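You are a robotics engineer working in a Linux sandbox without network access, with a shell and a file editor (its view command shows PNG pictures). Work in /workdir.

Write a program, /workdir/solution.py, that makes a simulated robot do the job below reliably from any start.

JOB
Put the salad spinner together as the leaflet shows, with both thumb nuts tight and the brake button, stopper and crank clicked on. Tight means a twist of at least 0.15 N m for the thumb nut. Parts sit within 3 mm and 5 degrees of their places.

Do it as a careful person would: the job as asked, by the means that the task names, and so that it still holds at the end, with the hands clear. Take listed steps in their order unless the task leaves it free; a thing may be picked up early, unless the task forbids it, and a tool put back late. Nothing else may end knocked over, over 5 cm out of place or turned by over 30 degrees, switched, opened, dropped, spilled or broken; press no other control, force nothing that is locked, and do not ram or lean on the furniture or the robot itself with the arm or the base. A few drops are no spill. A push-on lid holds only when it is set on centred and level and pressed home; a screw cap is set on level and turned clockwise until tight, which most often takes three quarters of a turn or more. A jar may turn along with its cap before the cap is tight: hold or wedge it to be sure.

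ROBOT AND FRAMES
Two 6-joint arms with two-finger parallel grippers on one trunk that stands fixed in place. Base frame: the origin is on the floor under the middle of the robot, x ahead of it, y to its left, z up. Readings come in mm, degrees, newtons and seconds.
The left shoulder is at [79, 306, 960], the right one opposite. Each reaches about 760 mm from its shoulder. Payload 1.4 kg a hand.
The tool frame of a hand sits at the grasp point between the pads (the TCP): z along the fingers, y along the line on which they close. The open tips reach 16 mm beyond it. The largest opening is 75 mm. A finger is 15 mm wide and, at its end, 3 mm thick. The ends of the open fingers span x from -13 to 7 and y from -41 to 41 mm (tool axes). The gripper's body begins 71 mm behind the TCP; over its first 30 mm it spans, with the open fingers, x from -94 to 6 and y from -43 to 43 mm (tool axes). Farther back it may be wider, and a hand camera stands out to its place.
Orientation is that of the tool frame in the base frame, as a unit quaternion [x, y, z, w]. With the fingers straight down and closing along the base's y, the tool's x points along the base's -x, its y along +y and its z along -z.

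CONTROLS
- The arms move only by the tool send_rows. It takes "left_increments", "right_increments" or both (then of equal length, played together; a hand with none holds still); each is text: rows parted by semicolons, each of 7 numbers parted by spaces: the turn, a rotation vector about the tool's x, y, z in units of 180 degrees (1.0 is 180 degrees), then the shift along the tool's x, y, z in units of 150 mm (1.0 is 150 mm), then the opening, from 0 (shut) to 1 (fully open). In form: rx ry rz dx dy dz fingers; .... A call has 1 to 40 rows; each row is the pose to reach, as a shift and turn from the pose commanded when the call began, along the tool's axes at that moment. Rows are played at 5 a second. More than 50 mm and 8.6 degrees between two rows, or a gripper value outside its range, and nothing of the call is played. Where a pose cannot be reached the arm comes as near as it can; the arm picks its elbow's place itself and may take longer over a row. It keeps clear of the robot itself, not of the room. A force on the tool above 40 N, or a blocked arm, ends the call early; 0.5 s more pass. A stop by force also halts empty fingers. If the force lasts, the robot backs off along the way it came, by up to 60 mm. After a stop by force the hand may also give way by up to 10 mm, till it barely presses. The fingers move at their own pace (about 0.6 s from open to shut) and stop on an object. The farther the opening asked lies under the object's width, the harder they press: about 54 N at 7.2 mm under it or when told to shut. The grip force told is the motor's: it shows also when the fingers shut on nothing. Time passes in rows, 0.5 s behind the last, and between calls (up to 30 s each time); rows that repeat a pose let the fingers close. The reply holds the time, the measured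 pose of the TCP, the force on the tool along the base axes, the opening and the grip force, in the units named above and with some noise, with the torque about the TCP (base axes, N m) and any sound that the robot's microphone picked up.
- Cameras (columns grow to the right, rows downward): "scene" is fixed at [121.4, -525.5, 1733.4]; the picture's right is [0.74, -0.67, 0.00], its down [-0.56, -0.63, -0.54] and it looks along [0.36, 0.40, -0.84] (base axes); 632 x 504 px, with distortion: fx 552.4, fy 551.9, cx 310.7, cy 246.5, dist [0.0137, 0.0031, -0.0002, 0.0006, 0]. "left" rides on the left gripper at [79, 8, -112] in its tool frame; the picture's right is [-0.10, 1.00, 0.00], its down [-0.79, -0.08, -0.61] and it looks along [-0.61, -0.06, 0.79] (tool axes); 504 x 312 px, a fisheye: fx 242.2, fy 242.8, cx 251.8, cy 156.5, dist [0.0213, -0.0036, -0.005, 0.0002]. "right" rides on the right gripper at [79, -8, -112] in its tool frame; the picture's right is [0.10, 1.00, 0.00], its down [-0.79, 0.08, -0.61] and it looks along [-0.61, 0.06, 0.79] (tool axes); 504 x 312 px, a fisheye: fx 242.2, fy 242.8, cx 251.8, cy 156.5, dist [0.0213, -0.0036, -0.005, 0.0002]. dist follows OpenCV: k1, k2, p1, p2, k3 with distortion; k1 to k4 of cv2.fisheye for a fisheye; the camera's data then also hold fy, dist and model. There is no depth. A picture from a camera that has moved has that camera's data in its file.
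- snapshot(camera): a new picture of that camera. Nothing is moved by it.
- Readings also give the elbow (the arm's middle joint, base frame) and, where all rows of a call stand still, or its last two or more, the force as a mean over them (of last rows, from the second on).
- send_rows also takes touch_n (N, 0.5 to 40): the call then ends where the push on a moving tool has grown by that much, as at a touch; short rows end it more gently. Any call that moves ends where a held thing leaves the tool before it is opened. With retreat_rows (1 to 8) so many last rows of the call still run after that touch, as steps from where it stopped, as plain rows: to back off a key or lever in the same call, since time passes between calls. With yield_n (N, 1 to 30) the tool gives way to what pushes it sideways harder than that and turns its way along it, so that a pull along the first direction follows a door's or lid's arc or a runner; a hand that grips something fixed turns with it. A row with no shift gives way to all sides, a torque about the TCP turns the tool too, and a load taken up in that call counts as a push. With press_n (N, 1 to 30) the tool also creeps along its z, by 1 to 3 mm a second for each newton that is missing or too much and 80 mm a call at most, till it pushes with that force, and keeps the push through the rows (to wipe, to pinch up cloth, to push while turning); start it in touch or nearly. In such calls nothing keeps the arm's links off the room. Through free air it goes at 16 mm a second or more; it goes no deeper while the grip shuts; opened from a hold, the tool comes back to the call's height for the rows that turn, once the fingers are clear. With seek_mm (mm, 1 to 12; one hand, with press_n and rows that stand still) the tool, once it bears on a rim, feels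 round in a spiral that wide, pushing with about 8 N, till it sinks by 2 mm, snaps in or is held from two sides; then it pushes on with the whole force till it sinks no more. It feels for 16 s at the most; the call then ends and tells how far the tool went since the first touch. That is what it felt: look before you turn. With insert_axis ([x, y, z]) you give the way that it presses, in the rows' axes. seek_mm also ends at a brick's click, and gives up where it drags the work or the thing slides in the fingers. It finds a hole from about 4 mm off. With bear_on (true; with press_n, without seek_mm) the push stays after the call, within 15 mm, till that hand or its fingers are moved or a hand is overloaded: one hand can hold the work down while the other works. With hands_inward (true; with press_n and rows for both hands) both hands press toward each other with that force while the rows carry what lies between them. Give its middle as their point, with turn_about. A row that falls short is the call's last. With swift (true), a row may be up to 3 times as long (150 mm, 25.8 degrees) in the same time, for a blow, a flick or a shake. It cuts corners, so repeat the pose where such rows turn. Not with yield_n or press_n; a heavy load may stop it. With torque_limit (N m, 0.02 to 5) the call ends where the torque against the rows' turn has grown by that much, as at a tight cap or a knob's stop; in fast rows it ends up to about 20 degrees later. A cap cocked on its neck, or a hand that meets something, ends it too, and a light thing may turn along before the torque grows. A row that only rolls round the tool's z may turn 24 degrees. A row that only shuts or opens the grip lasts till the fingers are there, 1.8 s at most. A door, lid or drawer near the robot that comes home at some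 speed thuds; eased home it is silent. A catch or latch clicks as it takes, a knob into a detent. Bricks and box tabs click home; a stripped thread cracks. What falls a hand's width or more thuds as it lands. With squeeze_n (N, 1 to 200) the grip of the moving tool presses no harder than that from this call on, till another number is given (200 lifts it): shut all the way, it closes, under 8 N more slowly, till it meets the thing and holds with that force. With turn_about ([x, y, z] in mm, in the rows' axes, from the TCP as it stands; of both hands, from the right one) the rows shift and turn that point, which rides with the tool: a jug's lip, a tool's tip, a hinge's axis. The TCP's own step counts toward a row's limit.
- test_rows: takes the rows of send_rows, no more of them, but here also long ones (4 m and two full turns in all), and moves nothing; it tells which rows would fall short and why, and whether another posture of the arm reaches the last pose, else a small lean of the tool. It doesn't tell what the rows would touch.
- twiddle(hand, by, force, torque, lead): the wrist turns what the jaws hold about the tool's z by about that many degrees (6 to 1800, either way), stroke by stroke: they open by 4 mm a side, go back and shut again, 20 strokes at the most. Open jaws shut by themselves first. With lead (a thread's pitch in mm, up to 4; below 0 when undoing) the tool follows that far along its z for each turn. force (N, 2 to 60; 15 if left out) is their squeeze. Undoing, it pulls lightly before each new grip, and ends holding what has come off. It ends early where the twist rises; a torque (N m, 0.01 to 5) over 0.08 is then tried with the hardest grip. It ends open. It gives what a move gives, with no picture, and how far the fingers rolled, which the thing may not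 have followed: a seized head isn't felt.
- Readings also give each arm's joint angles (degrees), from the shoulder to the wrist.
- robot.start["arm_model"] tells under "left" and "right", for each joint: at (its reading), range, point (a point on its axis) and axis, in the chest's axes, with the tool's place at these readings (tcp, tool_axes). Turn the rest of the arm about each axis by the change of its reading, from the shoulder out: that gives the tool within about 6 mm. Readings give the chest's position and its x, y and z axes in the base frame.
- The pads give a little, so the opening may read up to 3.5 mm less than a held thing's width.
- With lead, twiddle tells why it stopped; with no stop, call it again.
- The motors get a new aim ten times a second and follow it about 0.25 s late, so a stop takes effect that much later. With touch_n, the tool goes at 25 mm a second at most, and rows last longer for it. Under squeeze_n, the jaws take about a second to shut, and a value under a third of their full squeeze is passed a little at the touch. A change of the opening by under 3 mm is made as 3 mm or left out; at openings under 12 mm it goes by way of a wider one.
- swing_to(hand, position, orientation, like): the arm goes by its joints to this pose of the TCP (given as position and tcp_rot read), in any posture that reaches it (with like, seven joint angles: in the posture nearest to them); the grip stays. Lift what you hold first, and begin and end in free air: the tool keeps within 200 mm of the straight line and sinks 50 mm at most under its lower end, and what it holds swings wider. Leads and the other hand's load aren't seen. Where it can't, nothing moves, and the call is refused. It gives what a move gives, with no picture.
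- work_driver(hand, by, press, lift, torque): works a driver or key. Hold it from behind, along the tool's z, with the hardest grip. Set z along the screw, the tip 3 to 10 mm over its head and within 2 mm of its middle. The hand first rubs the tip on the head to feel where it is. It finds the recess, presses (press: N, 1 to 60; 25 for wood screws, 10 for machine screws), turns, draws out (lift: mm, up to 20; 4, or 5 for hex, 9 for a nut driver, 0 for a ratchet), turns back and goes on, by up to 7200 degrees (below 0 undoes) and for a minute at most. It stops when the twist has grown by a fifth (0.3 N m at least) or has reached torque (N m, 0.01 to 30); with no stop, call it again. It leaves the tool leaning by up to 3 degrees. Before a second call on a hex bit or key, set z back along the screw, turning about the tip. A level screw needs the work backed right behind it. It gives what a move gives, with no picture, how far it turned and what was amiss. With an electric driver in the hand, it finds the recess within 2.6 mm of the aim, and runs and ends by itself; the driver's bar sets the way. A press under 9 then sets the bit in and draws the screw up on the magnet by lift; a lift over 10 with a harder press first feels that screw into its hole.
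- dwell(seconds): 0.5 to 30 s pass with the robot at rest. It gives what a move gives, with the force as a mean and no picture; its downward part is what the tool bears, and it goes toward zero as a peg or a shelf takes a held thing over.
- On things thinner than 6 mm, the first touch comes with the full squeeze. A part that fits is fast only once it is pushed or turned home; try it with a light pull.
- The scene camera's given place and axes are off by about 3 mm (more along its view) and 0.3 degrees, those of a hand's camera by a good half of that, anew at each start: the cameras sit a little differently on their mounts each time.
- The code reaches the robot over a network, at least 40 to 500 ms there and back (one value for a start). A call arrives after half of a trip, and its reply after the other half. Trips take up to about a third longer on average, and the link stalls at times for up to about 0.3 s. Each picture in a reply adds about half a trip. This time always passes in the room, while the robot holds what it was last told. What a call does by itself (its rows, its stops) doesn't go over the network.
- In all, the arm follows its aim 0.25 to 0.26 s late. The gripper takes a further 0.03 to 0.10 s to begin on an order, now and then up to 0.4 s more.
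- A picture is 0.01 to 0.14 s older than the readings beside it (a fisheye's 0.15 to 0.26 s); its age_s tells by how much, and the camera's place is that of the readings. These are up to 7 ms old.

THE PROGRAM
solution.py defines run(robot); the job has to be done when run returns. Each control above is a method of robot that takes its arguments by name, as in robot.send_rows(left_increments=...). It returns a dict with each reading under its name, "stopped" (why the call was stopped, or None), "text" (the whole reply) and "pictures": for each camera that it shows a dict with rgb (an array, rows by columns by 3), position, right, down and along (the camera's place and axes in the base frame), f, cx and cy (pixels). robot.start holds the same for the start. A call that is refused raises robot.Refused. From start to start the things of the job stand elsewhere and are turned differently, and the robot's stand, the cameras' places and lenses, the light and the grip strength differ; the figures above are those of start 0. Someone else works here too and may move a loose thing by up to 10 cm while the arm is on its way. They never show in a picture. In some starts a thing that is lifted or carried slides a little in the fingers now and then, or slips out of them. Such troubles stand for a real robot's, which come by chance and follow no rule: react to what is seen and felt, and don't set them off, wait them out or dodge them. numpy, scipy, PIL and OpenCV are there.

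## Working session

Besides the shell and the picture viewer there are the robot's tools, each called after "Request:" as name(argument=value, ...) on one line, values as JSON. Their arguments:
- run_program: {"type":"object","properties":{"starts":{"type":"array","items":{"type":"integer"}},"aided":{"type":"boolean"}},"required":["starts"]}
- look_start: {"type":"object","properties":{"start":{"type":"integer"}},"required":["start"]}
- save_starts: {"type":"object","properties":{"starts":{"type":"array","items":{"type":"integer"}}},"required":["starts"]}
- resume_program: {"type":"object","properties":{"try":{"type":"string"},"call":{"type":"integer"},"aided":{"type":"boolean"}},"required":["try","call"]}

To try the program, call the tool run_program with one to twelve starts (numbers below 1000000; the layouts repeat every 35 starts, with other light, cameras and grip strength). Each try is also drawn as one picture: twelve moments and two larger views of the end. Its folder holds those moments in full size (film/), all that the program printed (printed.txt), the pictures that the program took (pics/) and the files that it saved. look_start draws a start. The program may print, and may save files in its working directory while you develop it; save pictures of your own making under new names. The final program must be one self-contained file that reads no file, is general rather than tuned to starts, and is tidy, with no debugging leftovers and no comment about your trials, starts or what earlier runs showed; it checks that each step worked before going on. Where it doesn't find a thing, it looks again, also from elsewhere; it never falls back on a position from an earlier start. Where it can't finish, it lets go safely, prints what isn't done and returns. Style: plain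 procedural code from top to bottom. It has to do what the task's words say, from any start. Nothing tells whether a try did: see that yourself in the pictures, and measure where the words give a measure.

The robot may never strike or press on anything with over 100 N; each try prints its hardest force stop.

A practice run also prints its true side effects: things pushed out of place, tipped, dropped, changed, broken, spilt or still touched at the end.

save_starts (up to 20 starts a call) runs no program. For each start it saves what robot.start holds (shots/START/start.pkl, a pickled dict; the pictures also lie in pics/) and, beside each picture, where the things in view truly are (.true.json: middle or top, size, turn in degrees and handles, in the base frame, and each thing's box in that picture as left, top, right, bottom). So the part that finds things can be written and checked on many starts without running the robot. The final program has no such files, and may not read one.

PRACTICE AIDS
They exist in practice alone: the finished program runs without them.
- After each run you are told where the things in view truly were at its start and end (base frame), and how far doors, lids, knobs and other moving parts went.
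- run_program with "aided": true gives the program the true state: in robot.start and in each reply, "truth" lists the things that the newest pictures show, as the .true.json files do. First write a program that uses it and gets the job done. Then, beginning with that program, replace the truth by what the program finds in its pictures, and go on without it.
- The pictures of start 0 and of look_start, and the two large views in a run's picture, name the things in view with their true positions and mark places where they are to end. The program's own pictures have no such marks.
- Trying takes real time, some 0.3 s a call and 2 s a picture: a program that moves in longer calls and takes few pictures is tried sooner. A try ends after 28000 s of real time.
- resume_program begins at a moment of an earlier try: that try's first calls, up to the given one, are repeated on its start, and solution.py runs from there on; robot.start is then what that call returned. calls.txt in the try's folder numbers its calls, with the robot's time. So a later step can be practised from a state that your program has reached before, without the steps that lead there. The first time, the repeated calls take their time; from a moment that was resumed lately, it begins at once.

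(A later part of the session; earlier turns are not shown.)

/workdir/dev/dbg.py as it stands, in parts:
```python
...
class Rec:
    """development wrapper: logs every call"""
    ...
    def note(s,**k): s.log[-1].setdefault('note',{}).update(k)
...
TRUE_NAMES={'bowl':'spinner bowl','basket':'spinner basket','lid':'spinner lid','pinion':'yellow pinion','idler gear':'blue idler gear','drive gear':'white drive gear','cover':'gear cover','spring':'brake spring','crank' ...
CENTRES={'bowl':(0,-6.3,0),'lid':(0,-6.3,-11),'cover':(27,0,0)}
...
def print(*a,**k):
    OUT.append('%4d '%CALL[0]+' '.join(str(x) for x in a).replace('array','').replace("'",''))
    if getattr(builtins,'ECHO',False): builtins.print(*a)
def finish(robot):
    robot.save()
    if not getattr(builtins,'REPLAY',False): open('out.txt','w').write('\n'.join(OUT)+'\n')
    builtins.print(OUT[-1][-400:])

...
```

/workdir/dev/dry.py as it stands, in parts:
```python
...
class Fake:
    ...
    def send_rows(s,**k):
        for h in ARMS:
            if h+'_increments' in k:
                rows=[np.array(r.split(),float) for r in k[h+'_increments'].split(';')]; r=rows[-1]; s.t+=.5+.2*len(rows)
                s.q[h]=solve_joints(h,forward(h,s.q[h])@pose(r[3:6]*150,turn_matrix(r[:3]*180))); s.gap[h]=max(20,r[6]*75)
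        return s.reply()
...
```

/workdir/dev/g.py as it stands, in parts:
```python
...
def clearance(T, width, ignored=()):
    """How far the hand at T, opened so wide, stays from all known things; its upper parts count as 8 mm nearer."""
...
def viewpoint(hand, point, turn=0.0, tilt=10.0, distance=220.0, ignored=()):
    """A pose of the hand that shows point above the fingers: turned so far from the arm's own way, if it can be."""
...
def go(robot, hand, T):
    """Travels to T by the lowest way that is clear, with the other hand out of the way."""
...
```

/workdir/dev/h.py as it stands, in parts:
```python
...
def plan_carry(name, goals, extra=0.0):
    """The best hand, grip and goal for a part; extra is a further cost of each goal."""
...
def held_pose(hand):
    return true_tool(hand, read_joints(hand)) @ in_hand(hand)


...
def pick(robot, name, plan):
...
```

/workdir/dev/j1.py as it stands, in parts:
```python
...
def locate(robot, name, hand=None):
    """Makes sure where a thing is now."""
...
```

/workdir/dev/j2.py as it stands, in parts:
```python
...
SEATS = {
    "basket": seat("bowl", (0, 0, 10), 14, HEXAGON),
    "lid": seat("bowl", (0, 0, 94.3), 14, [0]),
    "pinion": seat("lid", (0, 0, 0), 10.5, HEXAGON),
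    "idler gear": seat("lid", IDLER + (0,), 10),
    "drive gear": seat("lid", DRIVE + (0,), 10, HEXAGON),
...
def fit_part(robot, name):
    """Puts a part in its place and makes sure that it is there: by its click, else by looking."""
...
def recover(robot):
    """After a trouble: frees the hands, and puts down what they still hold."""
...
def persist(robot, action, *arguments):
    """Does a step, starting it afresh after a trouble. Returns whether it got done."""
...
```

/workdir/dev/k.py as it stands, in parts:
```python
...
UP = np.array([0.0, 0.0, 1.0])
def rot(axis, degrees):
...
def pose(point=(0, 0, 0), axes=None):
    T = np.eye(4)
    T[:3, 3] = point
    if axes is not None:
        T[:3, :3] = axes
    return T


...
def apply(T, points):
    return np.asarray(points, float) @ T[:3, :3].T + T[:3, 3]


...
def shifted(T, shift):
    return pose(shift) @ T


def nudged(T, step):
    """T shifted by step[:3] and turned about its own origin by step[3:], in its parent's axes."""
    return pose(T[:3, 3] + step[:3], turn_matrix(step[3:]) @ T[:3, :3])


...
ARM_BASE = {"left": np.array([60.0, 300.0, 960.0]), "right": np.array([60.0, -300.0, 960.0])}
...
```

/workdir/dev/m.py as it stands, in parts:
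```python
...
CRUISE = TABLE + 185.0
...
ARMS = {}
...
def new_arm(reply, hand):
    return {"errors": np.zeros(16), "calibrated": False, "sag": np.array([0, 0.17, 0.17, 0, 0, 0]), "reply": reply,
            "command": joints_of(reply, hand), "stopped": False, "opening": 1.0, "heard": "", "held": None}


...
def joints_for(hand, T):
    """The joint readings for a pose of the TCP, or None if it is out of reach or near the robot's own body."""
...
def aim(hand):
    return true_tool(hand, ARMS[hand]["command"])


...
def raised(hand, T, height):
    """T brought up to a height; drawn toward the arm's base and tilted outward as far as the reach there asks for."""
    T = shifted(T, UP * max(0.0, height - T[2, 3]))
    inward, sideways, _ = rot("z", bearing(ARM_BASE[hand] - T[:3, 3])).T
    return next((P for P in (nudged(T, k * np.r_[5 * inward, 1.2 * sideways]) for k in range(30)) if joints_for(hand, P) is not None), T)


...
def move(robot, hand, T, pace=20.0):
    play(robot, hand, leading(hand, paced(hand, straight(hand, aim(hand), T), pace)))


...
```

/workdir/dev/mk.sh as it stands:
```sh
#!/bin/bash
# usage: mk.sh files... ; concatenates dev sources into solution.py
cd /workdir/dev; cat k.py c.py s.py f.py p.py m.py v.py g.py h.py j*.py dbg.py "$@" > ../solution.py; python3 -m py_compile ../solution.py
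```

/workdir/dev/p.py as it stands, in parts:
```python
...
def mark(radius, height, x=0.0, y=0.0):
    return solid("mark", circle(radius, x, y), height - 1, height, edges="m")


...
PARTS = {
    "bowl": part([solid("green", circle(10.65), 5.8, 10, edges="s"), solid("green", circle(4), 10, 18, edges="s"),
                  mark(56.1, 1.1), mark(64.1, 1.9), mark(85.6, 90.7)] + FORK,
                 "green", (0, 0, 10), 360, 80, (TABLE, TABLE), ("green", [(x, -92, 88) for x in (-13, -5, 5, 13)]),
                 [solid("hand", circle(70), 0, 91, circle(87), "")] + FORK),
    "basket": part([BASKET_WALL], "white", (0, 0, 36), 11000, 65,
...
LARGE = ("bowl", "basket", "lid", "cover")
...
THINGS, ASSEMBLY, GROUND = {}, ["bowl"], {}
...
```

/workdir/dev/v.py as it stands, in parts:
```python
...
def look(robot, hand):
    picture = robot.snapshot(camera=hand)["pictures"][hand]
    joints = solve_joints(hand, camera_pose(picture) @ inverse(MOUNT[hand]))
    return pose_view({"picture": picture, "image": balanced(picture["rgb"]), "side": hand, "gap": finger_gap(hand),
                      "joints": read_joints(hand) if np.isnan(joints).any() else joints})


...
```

```bash
cd /workdir; grep -n "trouble\|thud" runs/0[34]*/out.txt | cut -c1-150 | head -60; grep "plan stopper\|insert stopper\|held stopper\|lowered" runs/040_start69/out.txt | tail -50 | cut -c1-150
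```

```text
runs/038_start35/out.txt:7:  81 trouble: the spring wasnt found
runs/038_start35/out.txt:760:1106 all done; troubles: [  81 trouble: the spring wasnt found]
runs/038_start41/out.txt:17: 105 trouble: the spring wasnt found
runs/038_start41/out.txt:40: 219 trouble: the spring wasnt found
runs/038_start41/out.txt:58: 325 trouble: the spring wasnt found
runs/038_start41/out.txt:82: 439 trouble: the spring wasnt found
runs/038_start41/out.txt:98: 543 trouble: the spring wasnt found
runs/038_start41/out.txt:120: 655 trouble: the spring wasnt found
runs/038_start43/out.txt:697: 953 all done; troubles: []
runs/038_start48/out.txt:692: 936 all done; troubles: []
runs/038_start53/out.txt:653: 895 all done; troubles: []
runs/038_start54/out.txt:51: 105 trouble: the right arm was stopped: stopped in row 8 (right hand): the held thing left the tool; the commanded pose i
runs/038_start54/out.txt:239: 348 trouble: the lid wont go into its place
runs/038_start54/out.txt:410: 586 trouble: the right arm cant reach its aim
runs/038_start54/out.txt:411: 589 trouble: the right arm cant reach its aim
runs/038_start54/out.txt:412: 592 trouble: the right arm cant reach its aim
runs/038_start54/out.txt:413: 595 trouble: the right arm cant reach its aim
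runs/038_start54/out.txt:414: 597 trouble: the right arm cant reach its aim
runs/038_start54/out.txt:415: 599 trouble: the right arm cant reach its aim
runs/038_start54/out.txt:416: 601 trouble: the right arm cant reach its aim
runs/038_start54/out.txt:417: 603 trouble: the right arm cant reach its aim
runs/038_start54/out.txt:418: 605 trouble: the right arm cant reach its aim
runs/038_start54/out.txt:419: 607 trouble: the right arm cant reach its aim
runs/038_start54/out.txt:420: 609 trouble: the right arm cant reach its aim
runs/038_start54/out.txt:421: 611 trouble: the right arm cant reach its aim
runs/038_start57/out.txt:39:  95 trouble: the left arm was stopped: stopped in row 12 (left hand): the held thing left the tool; the commanded pose is
runs/038_start57/out.txt:571: 797 trouble: the spring isnt where it was
runs/038_start57/out.txt:582: 845 trouble: the spring wasnt found
runs/038_start57/out.txt:590: 886 trouble: the spring wasnt found
runs/038_start57/out.txt:599: 929 trouble: the spring wasnt found
runs/038_start57/out.txt:718:1088 all done; troubles: [  95 trouble: the left arm was stopped: stopped in row 12 (left hand):,  797 trouble: the sprin
runs/038_start64/out.txt:56: 112 trouble: the basket doesnt show in its place
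runs/038_start64/out.txt:59: 119 trouble: the right hand finds no place to look from
runs/038_start64/out.txt:62: 126 trouble: the right hand finds no place to look from
runs/038_start64/out.txt:65: 133 trouble: the right hand finds no place to look from
runs/038_start64/out.txt:68: 140 trouble: the right hand finds no place to look from
runs/038_start64/out.txt:70: 145 trouble: the right hand finds no place to look from
runs/039_start76/out.txt:606: 819   !! None thud
runs/039_start76/out.txt:613: 827 trouble: the spring doesnt show in its place
runs/039_start76/out.txt:619: 841 trouble: the spring isnt where it was
runs/039_start76/out.txt:629: 887 trouble: the spring wasnt found
runs/039_start76/out.txt:640: 929 trouble: the spring wasnt found
runs/039_start76/out.txt:645: 939   !! None thud, thud
runs/039_start76/out.txt:648: 943   !! None thud
runs/039_start76/out.txt:657: 972 trouble: the left arm was stopped: stopped in row 7 (left hand): the force on the tool passed its limit at 40 N (the
runs/039_start76/out.txt:672:1021   !! None thud, thud
runs/039_start76/out.txt:674:1026 trouble: the spring wasnt found
runs/039_start89/out.txt:652: 901 trouble: the grip on the crank is wrong
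runs/039_start89/out.txt:686: 951 all done; troubles: [ 901 trouble: the grip on the crank is wrong]
runs/039_start99/out.txt:675: 923 all done; troubles: []
runs/040_start42/out.txt:707: 959 all done; troubles: []
runs/040_start45/out.txt:63: 133 trouble: the right arm was stopped: stopped in row 11 (right hand): the held thing left the tool; the commanded pose 
runs/040_start45/out.txt:690: 963 all done; troubles: [ 133 trouble: the right arm was stopped: stopped in row 11 (right hand]
runs/040_start49/out.txt:667: 924 all done; troubles: []
runs/040_start54/out.txt:647: 893 all done; troubles: []
runs/040_start62/out.txt:203: 321 trouble: the right arm cant reach its aim
runs/040_start62/out.txt:681: 948 all done; troubles: [ 321 trouble: the right arm cant reach its aim]
runs/040_start63/out.txt:354: 506 trouble: the first nut isnt on its stud
runs/040_start63/out.txt:647: 896 all done; troubles: [ 506 trouble: the first nut isnt on its stud]
runs/040_start64/out.txt:224: 345 trouble: the first nut doesnt show in its place
 856   held stopper q0.82 [ 0.   0.1 -0.   0.2 -0.3  0. ] gap 20.2 E[-0.2 -0.2 2.3 y0 t2]
 863   lowered 3 [ 0.1  0.3  0.2 -0.   0.1  0.1] [-1.4, -2.5, 5.0]
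 866   insert stopper try 0 0 0 height 7.6
 870   held stopper q0.87 [-0.1  0.1 -0.   0.2 -0.4  0. ] gap 20.2 E[0.2 -0.4 2.1 y0 t2]
 878   lowered 3 [ 1.   1.3  0.3  0.4 -0.   0.2] [-2.1, -1.1, 5.3]
 881   insert stopper try 2.5 0 0 height 8.1
 885   held stopper q0.82 [ 0.1  0.1 -0.   0.2 -0.3  0. ] gap 20.2 E[-0.3 0.1 1.8 y0 t2]
 892   lowered 3 [ 0.6  0.3  0.2 -0.   0.3  0.1] [-3.0, -1.8, 5.4]
 895   insert stopper try -2.5 0 0 height 8.0
 899   held stopper q0.87 [-0.1 -0.2  0.   0.1 -0.   0. ] gap 20.2 E[-0.2 -0.6 2.1 y0 t2]
 901   held stopper q0.87 [ 0.   0.3 -0.   0.2 -0.3  0. ] gap 20.2 E[-0.1 -0.4 2.3 y0 t2]
 906   lowered 3 [ 0.   0.7  0.5 -0.1  0.2 -0.1] [-2.9, -2.0, 5.8]
 909   insert stopper try 0 2.2 0 height 7.9
 913   held stopper q0.91 [ 0.1  0.  -0.   0.2 -0.3  0. ] gap 20.2 E[0.5 -0.5 2.5 y0 t3]
 919   lowered 3 [ 0.1  0.1  0.2 -0.2  0.2  0.2] [-2.0, -1.4, 5.4]
 922   insert stopper try 0 -2.2 0 height 7.7
 926   held stopper q0.91 [-0.1 -0.  -0.   0.1 -0.2 -0. ] gap 20.2 E[-0.7 -0.1 2.0 y0 t2]
 932   lowered 3 [-0.5  0.   0.3 -0.   0.2  0.3] [-2.2, -1.7, 5.7]
 935   insert stopper try 5 0 0 height 7.9
 939   held stopper q0.91 [ 0.   0.1 -0.   0.2 -0.3  0. ] gap 20.2 E[0.2 -0.5 2.6 y0 t3]
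 941   held stopper q0.87 [ 0.1  0.1 -0.   0.2 -0.3 -0. ] gap 20.2 E[0.5 -0.3 2.5 y0 t2]
 949   lowered 3 [-0.6 -0.3 -0.3 -0.5  0.7  0.2] [-3.3, -1.8, 5.0]
 952   insert stopper try -5 0 0 height 7.1
 956   held stopper q0.91 [-0.  -0.2  0.  -0.1  0.2  0. ] gap 20.2 E[0.7 -1.8 1.9 y0 t2]
 958   held stopper q0.87 [ 0.  0.  0. -0.  0.  0.] gap 20.2 E[-0.2 -0.7 2.5 y0 t4]
 960   held stopper q0.91 [-0.1  0.1 -0.   0.1 -0.2  0. ] gap 20.2 E[-0.8 0.2 2.3 y0 t3]
 965   lowered 3 [-0.1 -0.   0.4 -0.2  0.3  0. ] [-1.5, -1.7, 6.5]
 968   insert stopper try 3 2.5 0 height 8.1
 972   held stopper q0.91 [ 0.1  0.1 -0.   0.1 -0.2  0. ] gap 20.2 E[1.2 -1.0 2.6 y0 t4]
 974   held stopper q0.91 [ 0.1  0.1 -0.   0.2 -0.2  0. ] gap 20.2 E[0.5 -0.5 1.8 y0 t3]
 983   lowered 4 [ 0.1  0.4 -0.4 -0.2  0.1  0.3] [-2.3, -1.6, 6.3]
 986   insert stopper try -3 -2.5 0 height 7.1
 990   held stopper q0.91 [-0.   0.2 -0.   0.1 -0.3  0. ] gap 20.2 E[-0.0 -0.1 2.2 y0 t3]
 996   lowered 3 [-0.7  0.4 -0.7 -0.1  0.  -0.1] [-0.8, -0.6, 3.8]
 999   insert stopper try 3 -2.5 0 height 6.7
1003   held stopper q0.87 [-0.   0.1 -0.   0.1 -0.2  0. ] gap 20.2 E[-0.4 0.6 2.2 y0 t5]
1010   lowered 3 [-1.2  0.5 -0.1 -0.2  0.3  0.4] [-2.2, -2.4, 4.1]
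1013   insert stopper try -3 2.5 0 height 7.6
1029 plan stopper right cost 0.3 grip [ 0.  0. 10.] q [-25.  50.  -8. -49.   1.   1.] [ 40.  40. -13. -34.   0.  -5.] tilt 8
1035   lowered 1 [-0.7  0.6 -0.4  0.   0.2  0.1] [-0.7, 0.1, 0.5]
1038   held stopper q0.87 [-0.5 -0.   0.  -0.1 -0.   0. ] gap 20.5 E[-2.4 -0.6 0.1 y0 t1]
1040   held stopper q0.87 [ 0.1 -0.  -0.   0.2 -0.2 -0. ] gap 20.5 E[1.1 -1.0 1.4 y0 t2]
1042   held stopper q0.87 [-0.   0.2 -0.   0.3 -0.4 -0. ] gap 20.5 E[0.6 -0.1 1.2 y0 t1]
1050   lowered 3 [ 0.9  1.8 -0.3  0.  -0.3  0.3] [-2.2, -1.6, 4.5]
1053   insert stopper try 0 0 0 height 7.3
1057   held stopper q0.82 [-0.   0.1 -0.   0.3 -0.4  0. ] gap 20.2 E[0.5 -0.0 1.5 y0 t2]
1064   lowered 2 [-1.2 -0.3 -5.7 -0.4  0.4  0.3] [-1.7, -1.5, 0.2]
1067   insert stopper try 0 0 0 height 1.5
1084   lowered 2 [-1.   0.4 -1.2  0.3  0.4  0.1] [-1.0, -0.1, 0.6]
1097   lowered 2 [ 0.6 -1.6 -6.6 -0.8  0.6 -0. ] [-0.9, -1.0, -0.6]
```

```bash
cd /workdir/dev; mkdir -p old6; cp *.py *.sh old6/; python3 - <<'E'
import pickle
L=pickle.load(open('../runs/041_start120/log.pkl','rb'))
for c in L[::-1]:
    t=[t for t in c['reply'].get('truth',[]) if t['name']=='gear cover'] if c['reply'].get('pictures') else []
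    if t: print(t[0]); break
for t in L[0]['reply']['truth']: print(t)
E
cat sol.py; ls ../runs/041_start120/film; grep -n "cover" ../runs/041_start120/out.txt | head -20 | cut -c1-160
```

```text
{'name': 'gear cover', 'centre': [509.0, 195.0, 753.0], 'size': [106.0, 112.0, 18.0], 'yaw': 110.0, 'tilt': 180, 'foot_top_z': [744.0, 762.0]}
{'name': 'spinner bowl', 'centre': [471.0, -9.0, 790.0], 'size': [172.0, 184.0, 101.0], 'yaw': 90.0, 'tilt': 0, 'foot_top_z': [740.0, 841.0]}
{'name': 'spinner basket', 'centre': [516.0, 328.0, 792.0], 'size': [144.0, 140.0, 95.0], 'yaw': -89.0, 'tilt': 0, 'foot_top_z': [744.0, 839.0]}
{'name': 'spinner lid', 'centre': [518.0, -276.0, 758.0], 'size': [175.0, 188.0, 28.0], 'yaw': -91.0, 'tilt': 0, 'foot_top_z': [744.0, 772.0]}
{'name': 'yellow pinion', 'centre': [390.0, 360.0, 755.0], 'size': [20.0, 23.0, 10.0], 'yaw': -89.0, 'tilt': 0, 'foot_top_z': [750.0, 760.0]}
{'name': 'blue idler gear', 'centre': [391.0, 290.0, 755.0], 'size': [19.0, 19.0, 10.0], 'yaw': -89.0, 'tilt': 0, 'foot_top_z': [750.0, 760.0]}
{'name': 'white drive gear', 'centre': [393.0, 205.0, 766.0], 'size': [43.0, 43.0, 32.0], 'yaw': -89.0, 'tilt': 0, 'foot_top_z': [750.0, 782.0]}
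{'name': 'gear cover', 'centre': [520.0, 186.0, 753.0], 'size': [106.0, 112.0, 18.0], 'yaw': -89.0, 'tilt': 0, 'foot_top_z': [744.0, 762.0]}
{'name': 'brake spring', 'centre': [471.0, -146.0, 753.0], 'size': [13.0, 13.0, 26.0], 'yaw': 140.0, 'tilt': 0, 'foot_top_z': [740.0, 766.0]}
{'name': 'thumb nut', 'centre': [500.0, -422.0, 758.0], 'size': [25.0, 25.0, 28.0], 'yaw': -91.0, 'tilt': 0, 'foot_top_z': [744.0, 772.0]}
{'name': 'thumb nut', 'centre': [442.0, -421.0, 758.0], 'size': [25.0, 25.0, 28.0], 'yaw': -91.0, 'tilt': 0, 'foot_top_z': [744.0, 772.0]}
{'name': 'crank wheel', 'centre': [573.0, -423.0, 761.0], 'size': [52.0, 52.0, 35.0], 'yaw': -91.0, 'tilt': 0, 'foot_top_z': [744.0, 779.0]}
{'name': 'brake button', 'centre': [390.0, -325.0, 754.0], 'size': [28.0, 27.0, 21.0], 'yaw': -91.0, 'tilt': 0, 'foot_top_z': [744.0, 765.0]}
{'name': 'rinse stopper', 'centre': [389.0, -382.0, 754.0], 'size': [22.0, 22.0, 20.0], 'yaw': -91.0, 'tilt': 0, 'foot_top_z': [744.0, 764.0]}
{'name': 'second spinner tray', 'centre': [490.0, -322.0, 747.0], 'size': [290.0, 260.0, 15.0], 'yaw': -91.0, 'tilt': 0, 'foot_top_z': [740.0, 755.0]}
{'name': 'first spinner tray', 'centre': [472.0, 267.0, 748.0], 'size': [290.0, 260.0, 16.0], 'yaw': -89.0, 'tilt': 0, 'foot_top_z': [740.0, 756.0]}
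import os,sys
D=os.path.dirname(os.path.abspath(__file__))
import glob
for f in ['k.py','c.py','s.py','f.py','p.py','m.py','v.py','g.py','h.py']+sorted(os.path.basename(x) for x in glob.glob(D+'/j*.py'))+['dbg.py']:
    exec(compile(open(D+'/'+f).read(),f,'exec'))
del print
for h in ('left','right'): ARMS[h]=new_arm({h+"_joint angles":[0]*7},h)
_s=open(D+'/lib.py').read(); exec(_s[_s.index('def draw'):_s.index('def rectify')])
builtins.REPLAY=True
class Replay:
    class Refused(Exception): pass
    def __init__(s,path,first=0):
        s.log=pickle.load(open(glob.glob('/workdir/runs/'+path)[0]+'/log.pkl','rb')); s.i=first; s.start=s.log[first]['reply']
    def __getattr__(s,n):
        def f(**k):
            s.i+=1
            if s.i>=len(s.log) or s.log[s.i]['name']!=n: raise EOFError('replay diverged at %d: %s'%(s.i,n))
            return s.log[s.i]['reply']
        return f
def reset():
    THINGS.clear()
    for h in ('left','right'): ARMS[h]=new_arm({h+"_joint angles":[0]*7},h)
def logged_views(log):
    """all views of a log, posed by the present calibration"""
    V=[]; gap={}
    for i,e in enumerate(log):
        for h in ARMS: gap[h]=e['reply'].get(h+'_finger_gap',gap.get(h))
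        if e['name']=='snapshot':
            h=e['args']['camera']; p=e['reply']['pictures'][h]
            V.append(pose_view(dict(picture=p,image=balanced(p['rgb']),side=h,joints=solve_joints(h,camera_pose(p)@inverse(MOUNT[h])),gap=gap[h],call=i,truth=e['reply'].get('truth'))))
    return V
def true_pose(robot,n):
    t=robot.truth[TRUE_NAMES[n]]; R=rot('z',t['yaw']); return pose(np.r_[t['centre'][:2],t['foot_top_z'][0]],R)@pose(-np.array(CENTRES.get(n,(0,0,0)),float))
def load_run(name):
    d=glob.glob('/workdir/runs/'+name+'*')[0]; L=pickle.load(open(d+'/log.pkl','rb'))
    S=next((e['note']['state'] for e in L if 'state' in e.get('note',{})),None); reset()
    if S is None: S=pickle.loads(zlib.decompress(base64.b64decode(eval(next(l for l in open(d+'/solution.py') if l.startswith('STATE='))[6:]))))
    for h in ARMS: ARMS[h].update(S['ARMS'][h])
    return L
def truth_pose(view,n):
    t=min((t for t in view['truth'] if t['name']==TRUE_NAMES.get(n,'thumb nut')),key=lambda t:np.linalg.norm(t['centre']-view['tool'][:3,3]),default=None)
    return t and pose(np.r_[t['centre'][:2],t['foot_top_z'][0]],rot('z',t['yaw']))@pose(-np.array(CENTRES.get(n,(0,0,0)),float))
00_0s.png
01_40s.png
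02_84s.png
03_134s.png
04_192s.png
05_278s.png
06_393s.png
07_546s.png
08_754s.png
09_884s.png
10_1040s.png
11_1179s.png
9:  48 vs truth: bowl [-0.5  0.3  0. ] y-0.1; lid [ 0.8 -0.2 -0.6] y0.2; basket [-0.1  2.4  0. ]; cover [-1.2  0.9  0. ] y0.5; drive gear [-1.   3.2  0. ]; idle
162: 258   look cover left (q0.95, ([-1.1, -1.5,  0.4, -0.2,  0.2, -0.1]), E[-2.6 -0.6 0.4 y0 t0])
163: 258 plan cover left cost 2.3 grip [50.  0.  5.] q [-22.  61. -29. -33.   1. -65.] [-31.  45. -20. -26.   1.  78.] tilt 0
164: 260   pick look cover q0.90 [ 1.   0.   0.1 -0.2  0.6  0.1] E[-1.6 -0.6 0.5 y0 t0]
165: 262   pick look cover q0.86 [ 0.7  0.9  0.3 -0.2  0.4  0.1] E[-0.9 0.3 0.8 y1 t0]
169: 270   held cover q0.83 [-0.3 -0.9 -0.5  0.   0.5  0.2] gap 55.4 E[-0.6 1.8 1.8 y1 t2]
173: 279   look cover left None
174: 281   look cover left None
175: 283   look cover left (q0.61, ([  23. ,  -42.9,   11.3,   -0.7,    0.7, -168.5]), E[0.3 1.1 12.1 y0 t180])
176: 285   look cover left (q0.68, ([-0.2, -0.4,  0.5,  0. ,  0.5, -0.3]), E[0.1 0.7 12.6 y0 t180])
177: 285 plan cover left cost 2.0 grip [20.  0.  5.] q [-19.  59. -28. -32.   1. -50.] [-46.  41. -15. -28.   1. -87.] tilt 0
178: 287   pick look cover q0.67 [-1.  -1.7 -0.3 -0.4 -0.5  0.8] E[-0.9 -1.0 12.3 y1 t180]
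179: 289 trouble: the cover isnt where it was
181: 296   look cover left None
182: 298   look cover left None
183: 300   look cover left None
184: 302   look cover left (q0.66, ([ 0.8,  1.5,  1.4,  0.2,  0.6, -0.8]), E[-0.1 0.5 13.7 y0 t180])
185: 302 plan cover left cost 2.0 grip [20.  0.  5.] q [-19.  59. -28. -32.   1. -50.] [-46.  41. -15. -28.   1. -87.] tilt 0
186: 304   pick look cover q0.68 [-0.9 -1.7 -1.7 -0.6 -0.5  0.5] E[-1.0 -1.2 12.1 y1 t180]
187: 306 trouble: the cover isnt where it was
```

View /workdir/runs/041_start120/film.png

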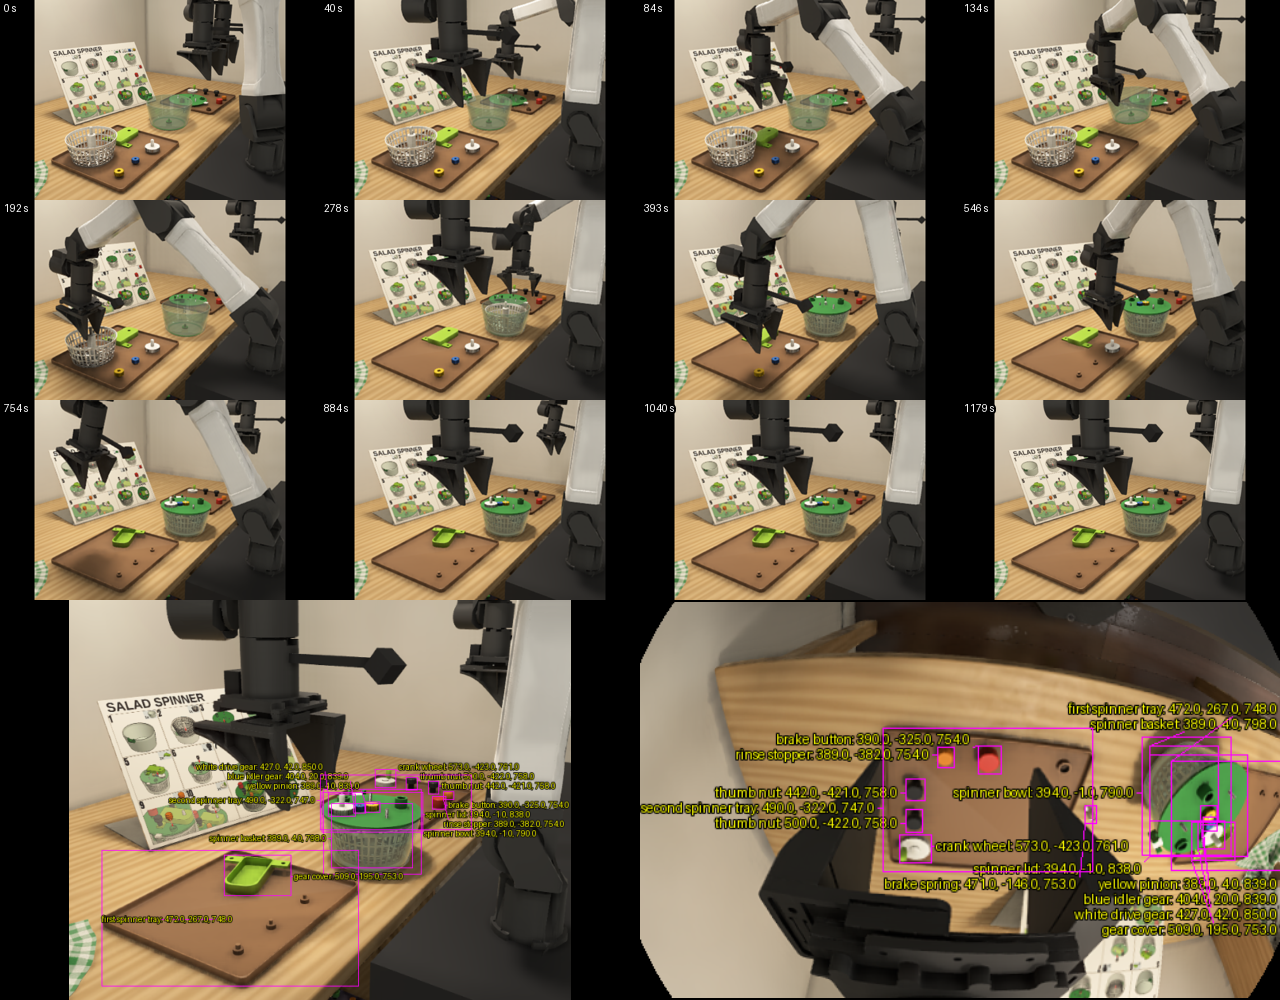

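```bash
cd /workdir/dev; python3 - <<'E'
import pickle
for r,n in (('038_start54','spinner lid'),('038_start57','spinner basket'),('040_start45','spinner lid'),('041_start120','gear cover')):
    L=pickle.load(open('../runs/%s/log.pkl'%r,'rb'))
    k=next(i for i,c in enumerate(L) if 'left the tool' in str(c['reply'].get('stopped')))
    print(r,k,L[k]['reply']['text'][:420].replace('\n',' | '))
    h='left' if 'left_increments' in L[k]['args'] else 'right'
    for i in range(k-4,k+3):
        rep=L[i]['reply']; print('   ',i,L[i]['name'],rep.get('time'),rep.get(h+'_position'),rep.get(h+'_finger_gap'),rep.get(h+'_grip_force'),rep.get('heard'))
    for rng in (range(k,0,-1),range(k,len(L))):
        for i in rng:
            t=[t for t in L[i]['reply'].get('truth',[]) if t['name']==n] if L[i]['reply'].get('pictures') else []
            if t: print('  ',i,t[0]); break
E
```

```text
038_start54 105 time: 225.8 | left_position: [268.9, 377.9, 992.3] | left_tcp_rot: [-0.016, 1.0, 0.012, 0.015] | left_force: [0.0, 0.4, -0.5] | left_ft_torque: [-0.01, -0.01, -0.03] | left_finger_gap: 32.6 | left_grip_force: 0.0 | left_joint angles: [-16.8, -3.4, 0.0, 104.9, 76.5, 90.9, -15.0] | left_elbow: [64.0, 301.0, 1223.8] | right_position: [519.3, -397.8, 805.7] | right_tcp_rot: [-0.031, 0.993, 0.023, 0.112] | right_force: [0.4, -0.1, -1.7] | right_
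    101 send_rows 218.2 [528.2, -399.7, 781.1] 44.2 0.0 None
    102 send_rows 219.8 [525.5, -399.1, 774.9] 44.2 0.0 None
    103 send_rows 221.5 [525.5, -399.3, 774.4] 44.2 0.2 None
    104 send_rows 223.5 [525.5, -399.2, 774.3] 21.1 57.7 None
    105 send_rows 225.8 [519.3, -397.8, 805.7] 0.0 44.5 None
    106 send_rows 227.1 [518.9, -398.2, 805.3] 0.0 43.8 None
    107 send_rows 228.7 [519.0, -398.0, 805.3] 30.1 0.1 None
   100 {'name': 'spinner lid', 'centre': [523.0, -454.0, 758.0], 'size': [175.0, 188.0, 28.0], 'yaw': -88.0, 'tilt': 0, 'foot_top_z': [744.0, 772.0]}
   111 {'name': 'spinner lid', 'centre': [515.0, -450.0, 758.0], 'size': [175.0, 188.0, 28.0], 'yaw': -87.0, 'tilt': 0, 'foot_top_z': [744.0, 772.0]}
038_start57 95 time: 203.4 | left_position: [607.1, 334.6, 880.2] | left_tcp_rot: [-0.013, 0.964, 0.018, 0.264] | left_force: [-0.7, 0.5, -1.4] | left_ft_torque: [0.01, -0.02, 0.03] | left_finger_gap: 0.0 | left_grip_force: 38.7 | left_joint angles: [-3.3, 47.1, 0.0, 63.6, 38.7, 90.7, -1.9] | left_elbow: [272.9, 312.1, 1139.9] | right_position: [268.4, -376.7, 990.8] | right_tcp_rot: [0.001, 1.0, -0.01, 0.011] | right_force: [0.2, -0.2, 0.4] | right_ft_to
    91 send_rows 195.0 [611.5, 334.9, 824.9] 43.0 0.0 None
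    92 send_rows 196.7 [610.7, 334.9, 822.3] 43.0 0.0 None
    93 send_rows 198.3 [609.9, 334.7, 818.2] 43.0 0.1 None
    94 send_rows 200.5 [609.9, 335.0, 818.1] 20.8 49.7 None
    95 send_rows 203.4 [607.1, 334.6, 880.2] 0.0 38.7 None
    96 send_rows 204.8 [605.5, 334.6, 879.1] 0.0 38.7 None
    97 send_rows 206.5 [605.6, 334.6, 879.2] 30.0 0.0 None
   89 {'name': 'spinner basket', 'centre': [614.0, 335.0, 792.0], 'size': [144.0, 140.0, 95.0], 'yaw': -91.0, 'tilt': 0, 'foot_top_z': [744.0, 839.0]}
   102 {'name': 'spinner basket', 'centre': [608.0, 336.0, 792.0], 'size': [144.0, 140.0, 95.0], 'yaw': -93.0, 'tilt': 0, 'foot_top_z': [744.0, 839.0]}
040_start45 133 time: 280.1 | left_position: [266.3, 377.0, 994.3] | left_tcp_rot: [-0.004, 0.999, 0.043, -0.023] | left_force: [0.1, 0.2, 0.0] | left_ft_torque: [0.01, 0.01, -0.03] | left_finger_gap: 75.0 | left_grip_force: 0.1 | left_joint angles: [-13.8, -1.0, 0.0, 103.0, 79.5, 95.3, -13.3] | left_elbow: [75.1, 303.9, 1224.0] | right_position: [591.0, -150.1, 811.4] | right_tcp_rot: [0.092, 0.973, -0.016, 0.212] | right_force: [2.3, 0.7, -0.1] | right_f
    129 send_rows 271.5 [599.0, -146.7, 788.0] 44.1 0.1 None
    130 send_rows 273.0 [594.8, -148.7, 776.3] 44.1 0.1 None
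    131 send_rows 275.4 [595.7, -148.6, 780.6] 44.1 0.0 None
    132 send_rows 277.3 [595.9, -148.2, 780.6] 20.6 53.0 None
    133 send_rows 280.1 [591.0, -150.1, 811.4] 0.0 37.8 None
    134 send_rows 281.3 [590.7, -149.9, 812.7] 0.0 37.9 None
    135 send_rows 282.9 [591.2, -150.0, 813.0] 30.0 0.0 None
   125 {'name': 'spinner lid', 'centre': [598.0, -206.0, 758.0], 'size': [175.0, 188.0, 28.0], 'yaw': -85.0, 'tilt': 0, 'foot_top_z': [744.0, 772.0]}
   140 {'name': 'spinner lid', 'centre': [588.0, -206.0, 758.0], 'size': [175.0, 188.0, 28.0], 'yaw': -86.0, 'tilt': 0, 'foot_top_z': [744.0, 772.0]}
041_start120 271 time: 649.0 | left_position: [500.0, 160.5, 928.4] | left_tcp_rot: [0.642, 0.766, 0.019, 0.022] | left_force: [0.0, 0.6, 0.0] | left_ft_torque: [0.02, 0.0, 0.0] | left_finger_gap: 0.0 | left_grip_force: 38.9 | left_joint angles: [22.7, 49.7, 0.0, 45.4, 81.9, 91.4, -57.3] | left_elbow: [264.1, 214.9, 1131.1] | right_position: [269.5, -372.4, 989.9] | right_tcp_rot: [-0.006, 1.0, 0.002, -0.019] | right_force: [0.2, 0.1, 0.1] | right_ft_torque
    267 send_rows 640.9 [518.5, 160.0, 769.5] 74.9 0.1 None
    268 send_rows 643.1 [518.9, 159.6, 770.3] 55.4 56.7 None
    269 send_rows 646.0 [514.7, 161.6, 805.6] 55.4 56.9 None
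    270 snapshot None None None None None
    271 send_rows 649.0 [500.0, 160.5, 928.4] 0.0 38.9 None
    272 send_rows 650.4 [500.0, 160.3, 928.7] 0.0 39.1 None
    273 send_rows 652.1 [499.9, 160.2, 928.7] 29.9 0.0 None
   270 {'name': 'gear cover', 'centre': [515.0, 187.0, 788.0], 'size': [106.0, 112.0, 18.0], 'yaw': -89.0, 'tilt': 2, 'foot_top_z': [777.0, 799.0]}
   277 {'name': 'gear cover', 'centre': [509.0, 195.0, 753.0], 'size': [106.0, 112.0, 18.0], 'yaw': 110.0, 'tilt': 180, 'foot_top_z': [744.0, 762.0]}
```

```bash
cd /workdir/dev; cat > r2.py <<'E'
def drop(robot, name, rng, natural):
    locate(robot, name)
    base = SEATS[name]["base"]
    B = THINGS[base] if base in ASSEMBLY else THINGS["bowl"] @ SEATS["lid"]["poses"][0]
    plan = plan_carry(name, B @ SEATS[name]["poses"]); hand = plan["hand"]; arm = ARMS[hand]
    pick(robot, name, plan)
    origin = arm["held"]["origin"]
    T = shifted(aim(hand), UP * rng.uniform(0, 1) * (CRUISE - aim(hand)[2, 3]))
    if not natural:
        for _ in range(20):
            P = nudged(shifted(aim(hand), UP * rng.uniform(15, 50)), np.r_[0, 0, 0, rot('z', rng.uniform(0, 360))[:, 0] * rng.uniform(35, 55)])
            if joints_for(hand, P) is not None and clearance(P, 75) > 15: T = P; break
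    T = raised(hand, T, 0)
    move(robot, hand, T)
    z = held_pose(hand)[2, 3] - origin[2, 3]
    rows = lambda o, n: "; ".join(["0 0 0 0 0 0 %g" % o] * n)
    robot.send_rows(**{hand + "_increments": rows(0, 2)}, squeeze_n=1)
    arm["reply"] = robot.send_rows(**{hand + "_increments": rows(1, 12)}, squeeze_n=200)
    arm.update(held=None, opening=1.0); THINGS[name] = origin
    go(robot, hand, viewpoint(hand, apply(origin, PARTS[name]["seed"]), 0, 10, 320, [name]))
    look(robot, hand); robot.note(drop=name, kind='far', origin=origin, natural=natural)
    known = [T[:3, 3] for other, T in THINGS.items() if other != name and 'nut' in other]
    def mine():
        C = [t for t in TRUTH[0] if t['name'] == TRUE_NAMES.get(name, 'thumb nut') and 'centre' in t]
        return next((t for t in C if 'nut' not in name or all(math.dist(t['centre'][:2], p[:2]) > 8 for p in known)), None)
    t = mine()
    if t is None:
        robot.snapshot(camera='scene'); t = mine()
    print('DROP', name, 'natural' if natural else 'tilted', 'from %.0f' % z, t and ('moved %.0f' % math.dist(t['centre'][:2], apply(origin, CENTRES.get(name, (0, 0, 0)))[:2]), t['centre'], 'tilt', t['tilt'], 'yaw', t['yaw'], t['foot_top_z'], t['size']))
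    if t is None or t['centre'][2] < 700:
        del THINGS[name]; return False
    if t['tilt'] < 8 and name in ('basket', 'lid'): return True
    point = np.array(t['centre'])
    THINGS[name] = pose(np.r_[point[:2], t['foot_top_z'][0]], rot('z', t['yaw'])) @ pose(-np.array(CENTRES.get(name, (0, 0, 0)), float))
    for turn, tilt, distance in ((-35, 15, 190), (35, 15, 190), (0, 0, 200)):
        hand = "left" if point[1] > 0 else "right"
        go(robot, hand, viewpoint(hand, point, turn, tilt, distance + 60 * (name in LARGE), [name]))
        look(robot, hand); robot.note(drop=name, kind='near')
    return False

def run(robot):
    robot = Rec(robot)
    try:
        ARMS.update({hand: new_arm(robot.start, hand) for hand in ARM_BASE})
        rng = np.random.default_rng(int(abs(robot.start['left_position'][0]) * 10))
        persist(robot, survey); persist(robot, find_parts); robot.mark('parts')
        for name in ('basket', 'lid', 'cover', 'drive gear', 'crank', 'first nut', 'second nut', 'button', 'stopper', 'spring', 'pinion'):
            try:
                if drop(robot, name, rng, name in LARGE or rng.uniform() < 0.45):
                    if name == 'basket' or 'basket' not in THINGS: fit_part(robot, name)
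            except (Trouble, robot.Refused) as trouble:
                print('trouble', name, trouble)
                try: recover(robot)
                except (Trouble, robot.Refused) as trouble: print('again', trouble)
        print('end')
    except Exception as e:
        print(traceback.format_exc()[-1500:]); print('FAILED',repr(e))
    finish(robot)
E
./mk.sh r2.py
```

```text
(no output)
```

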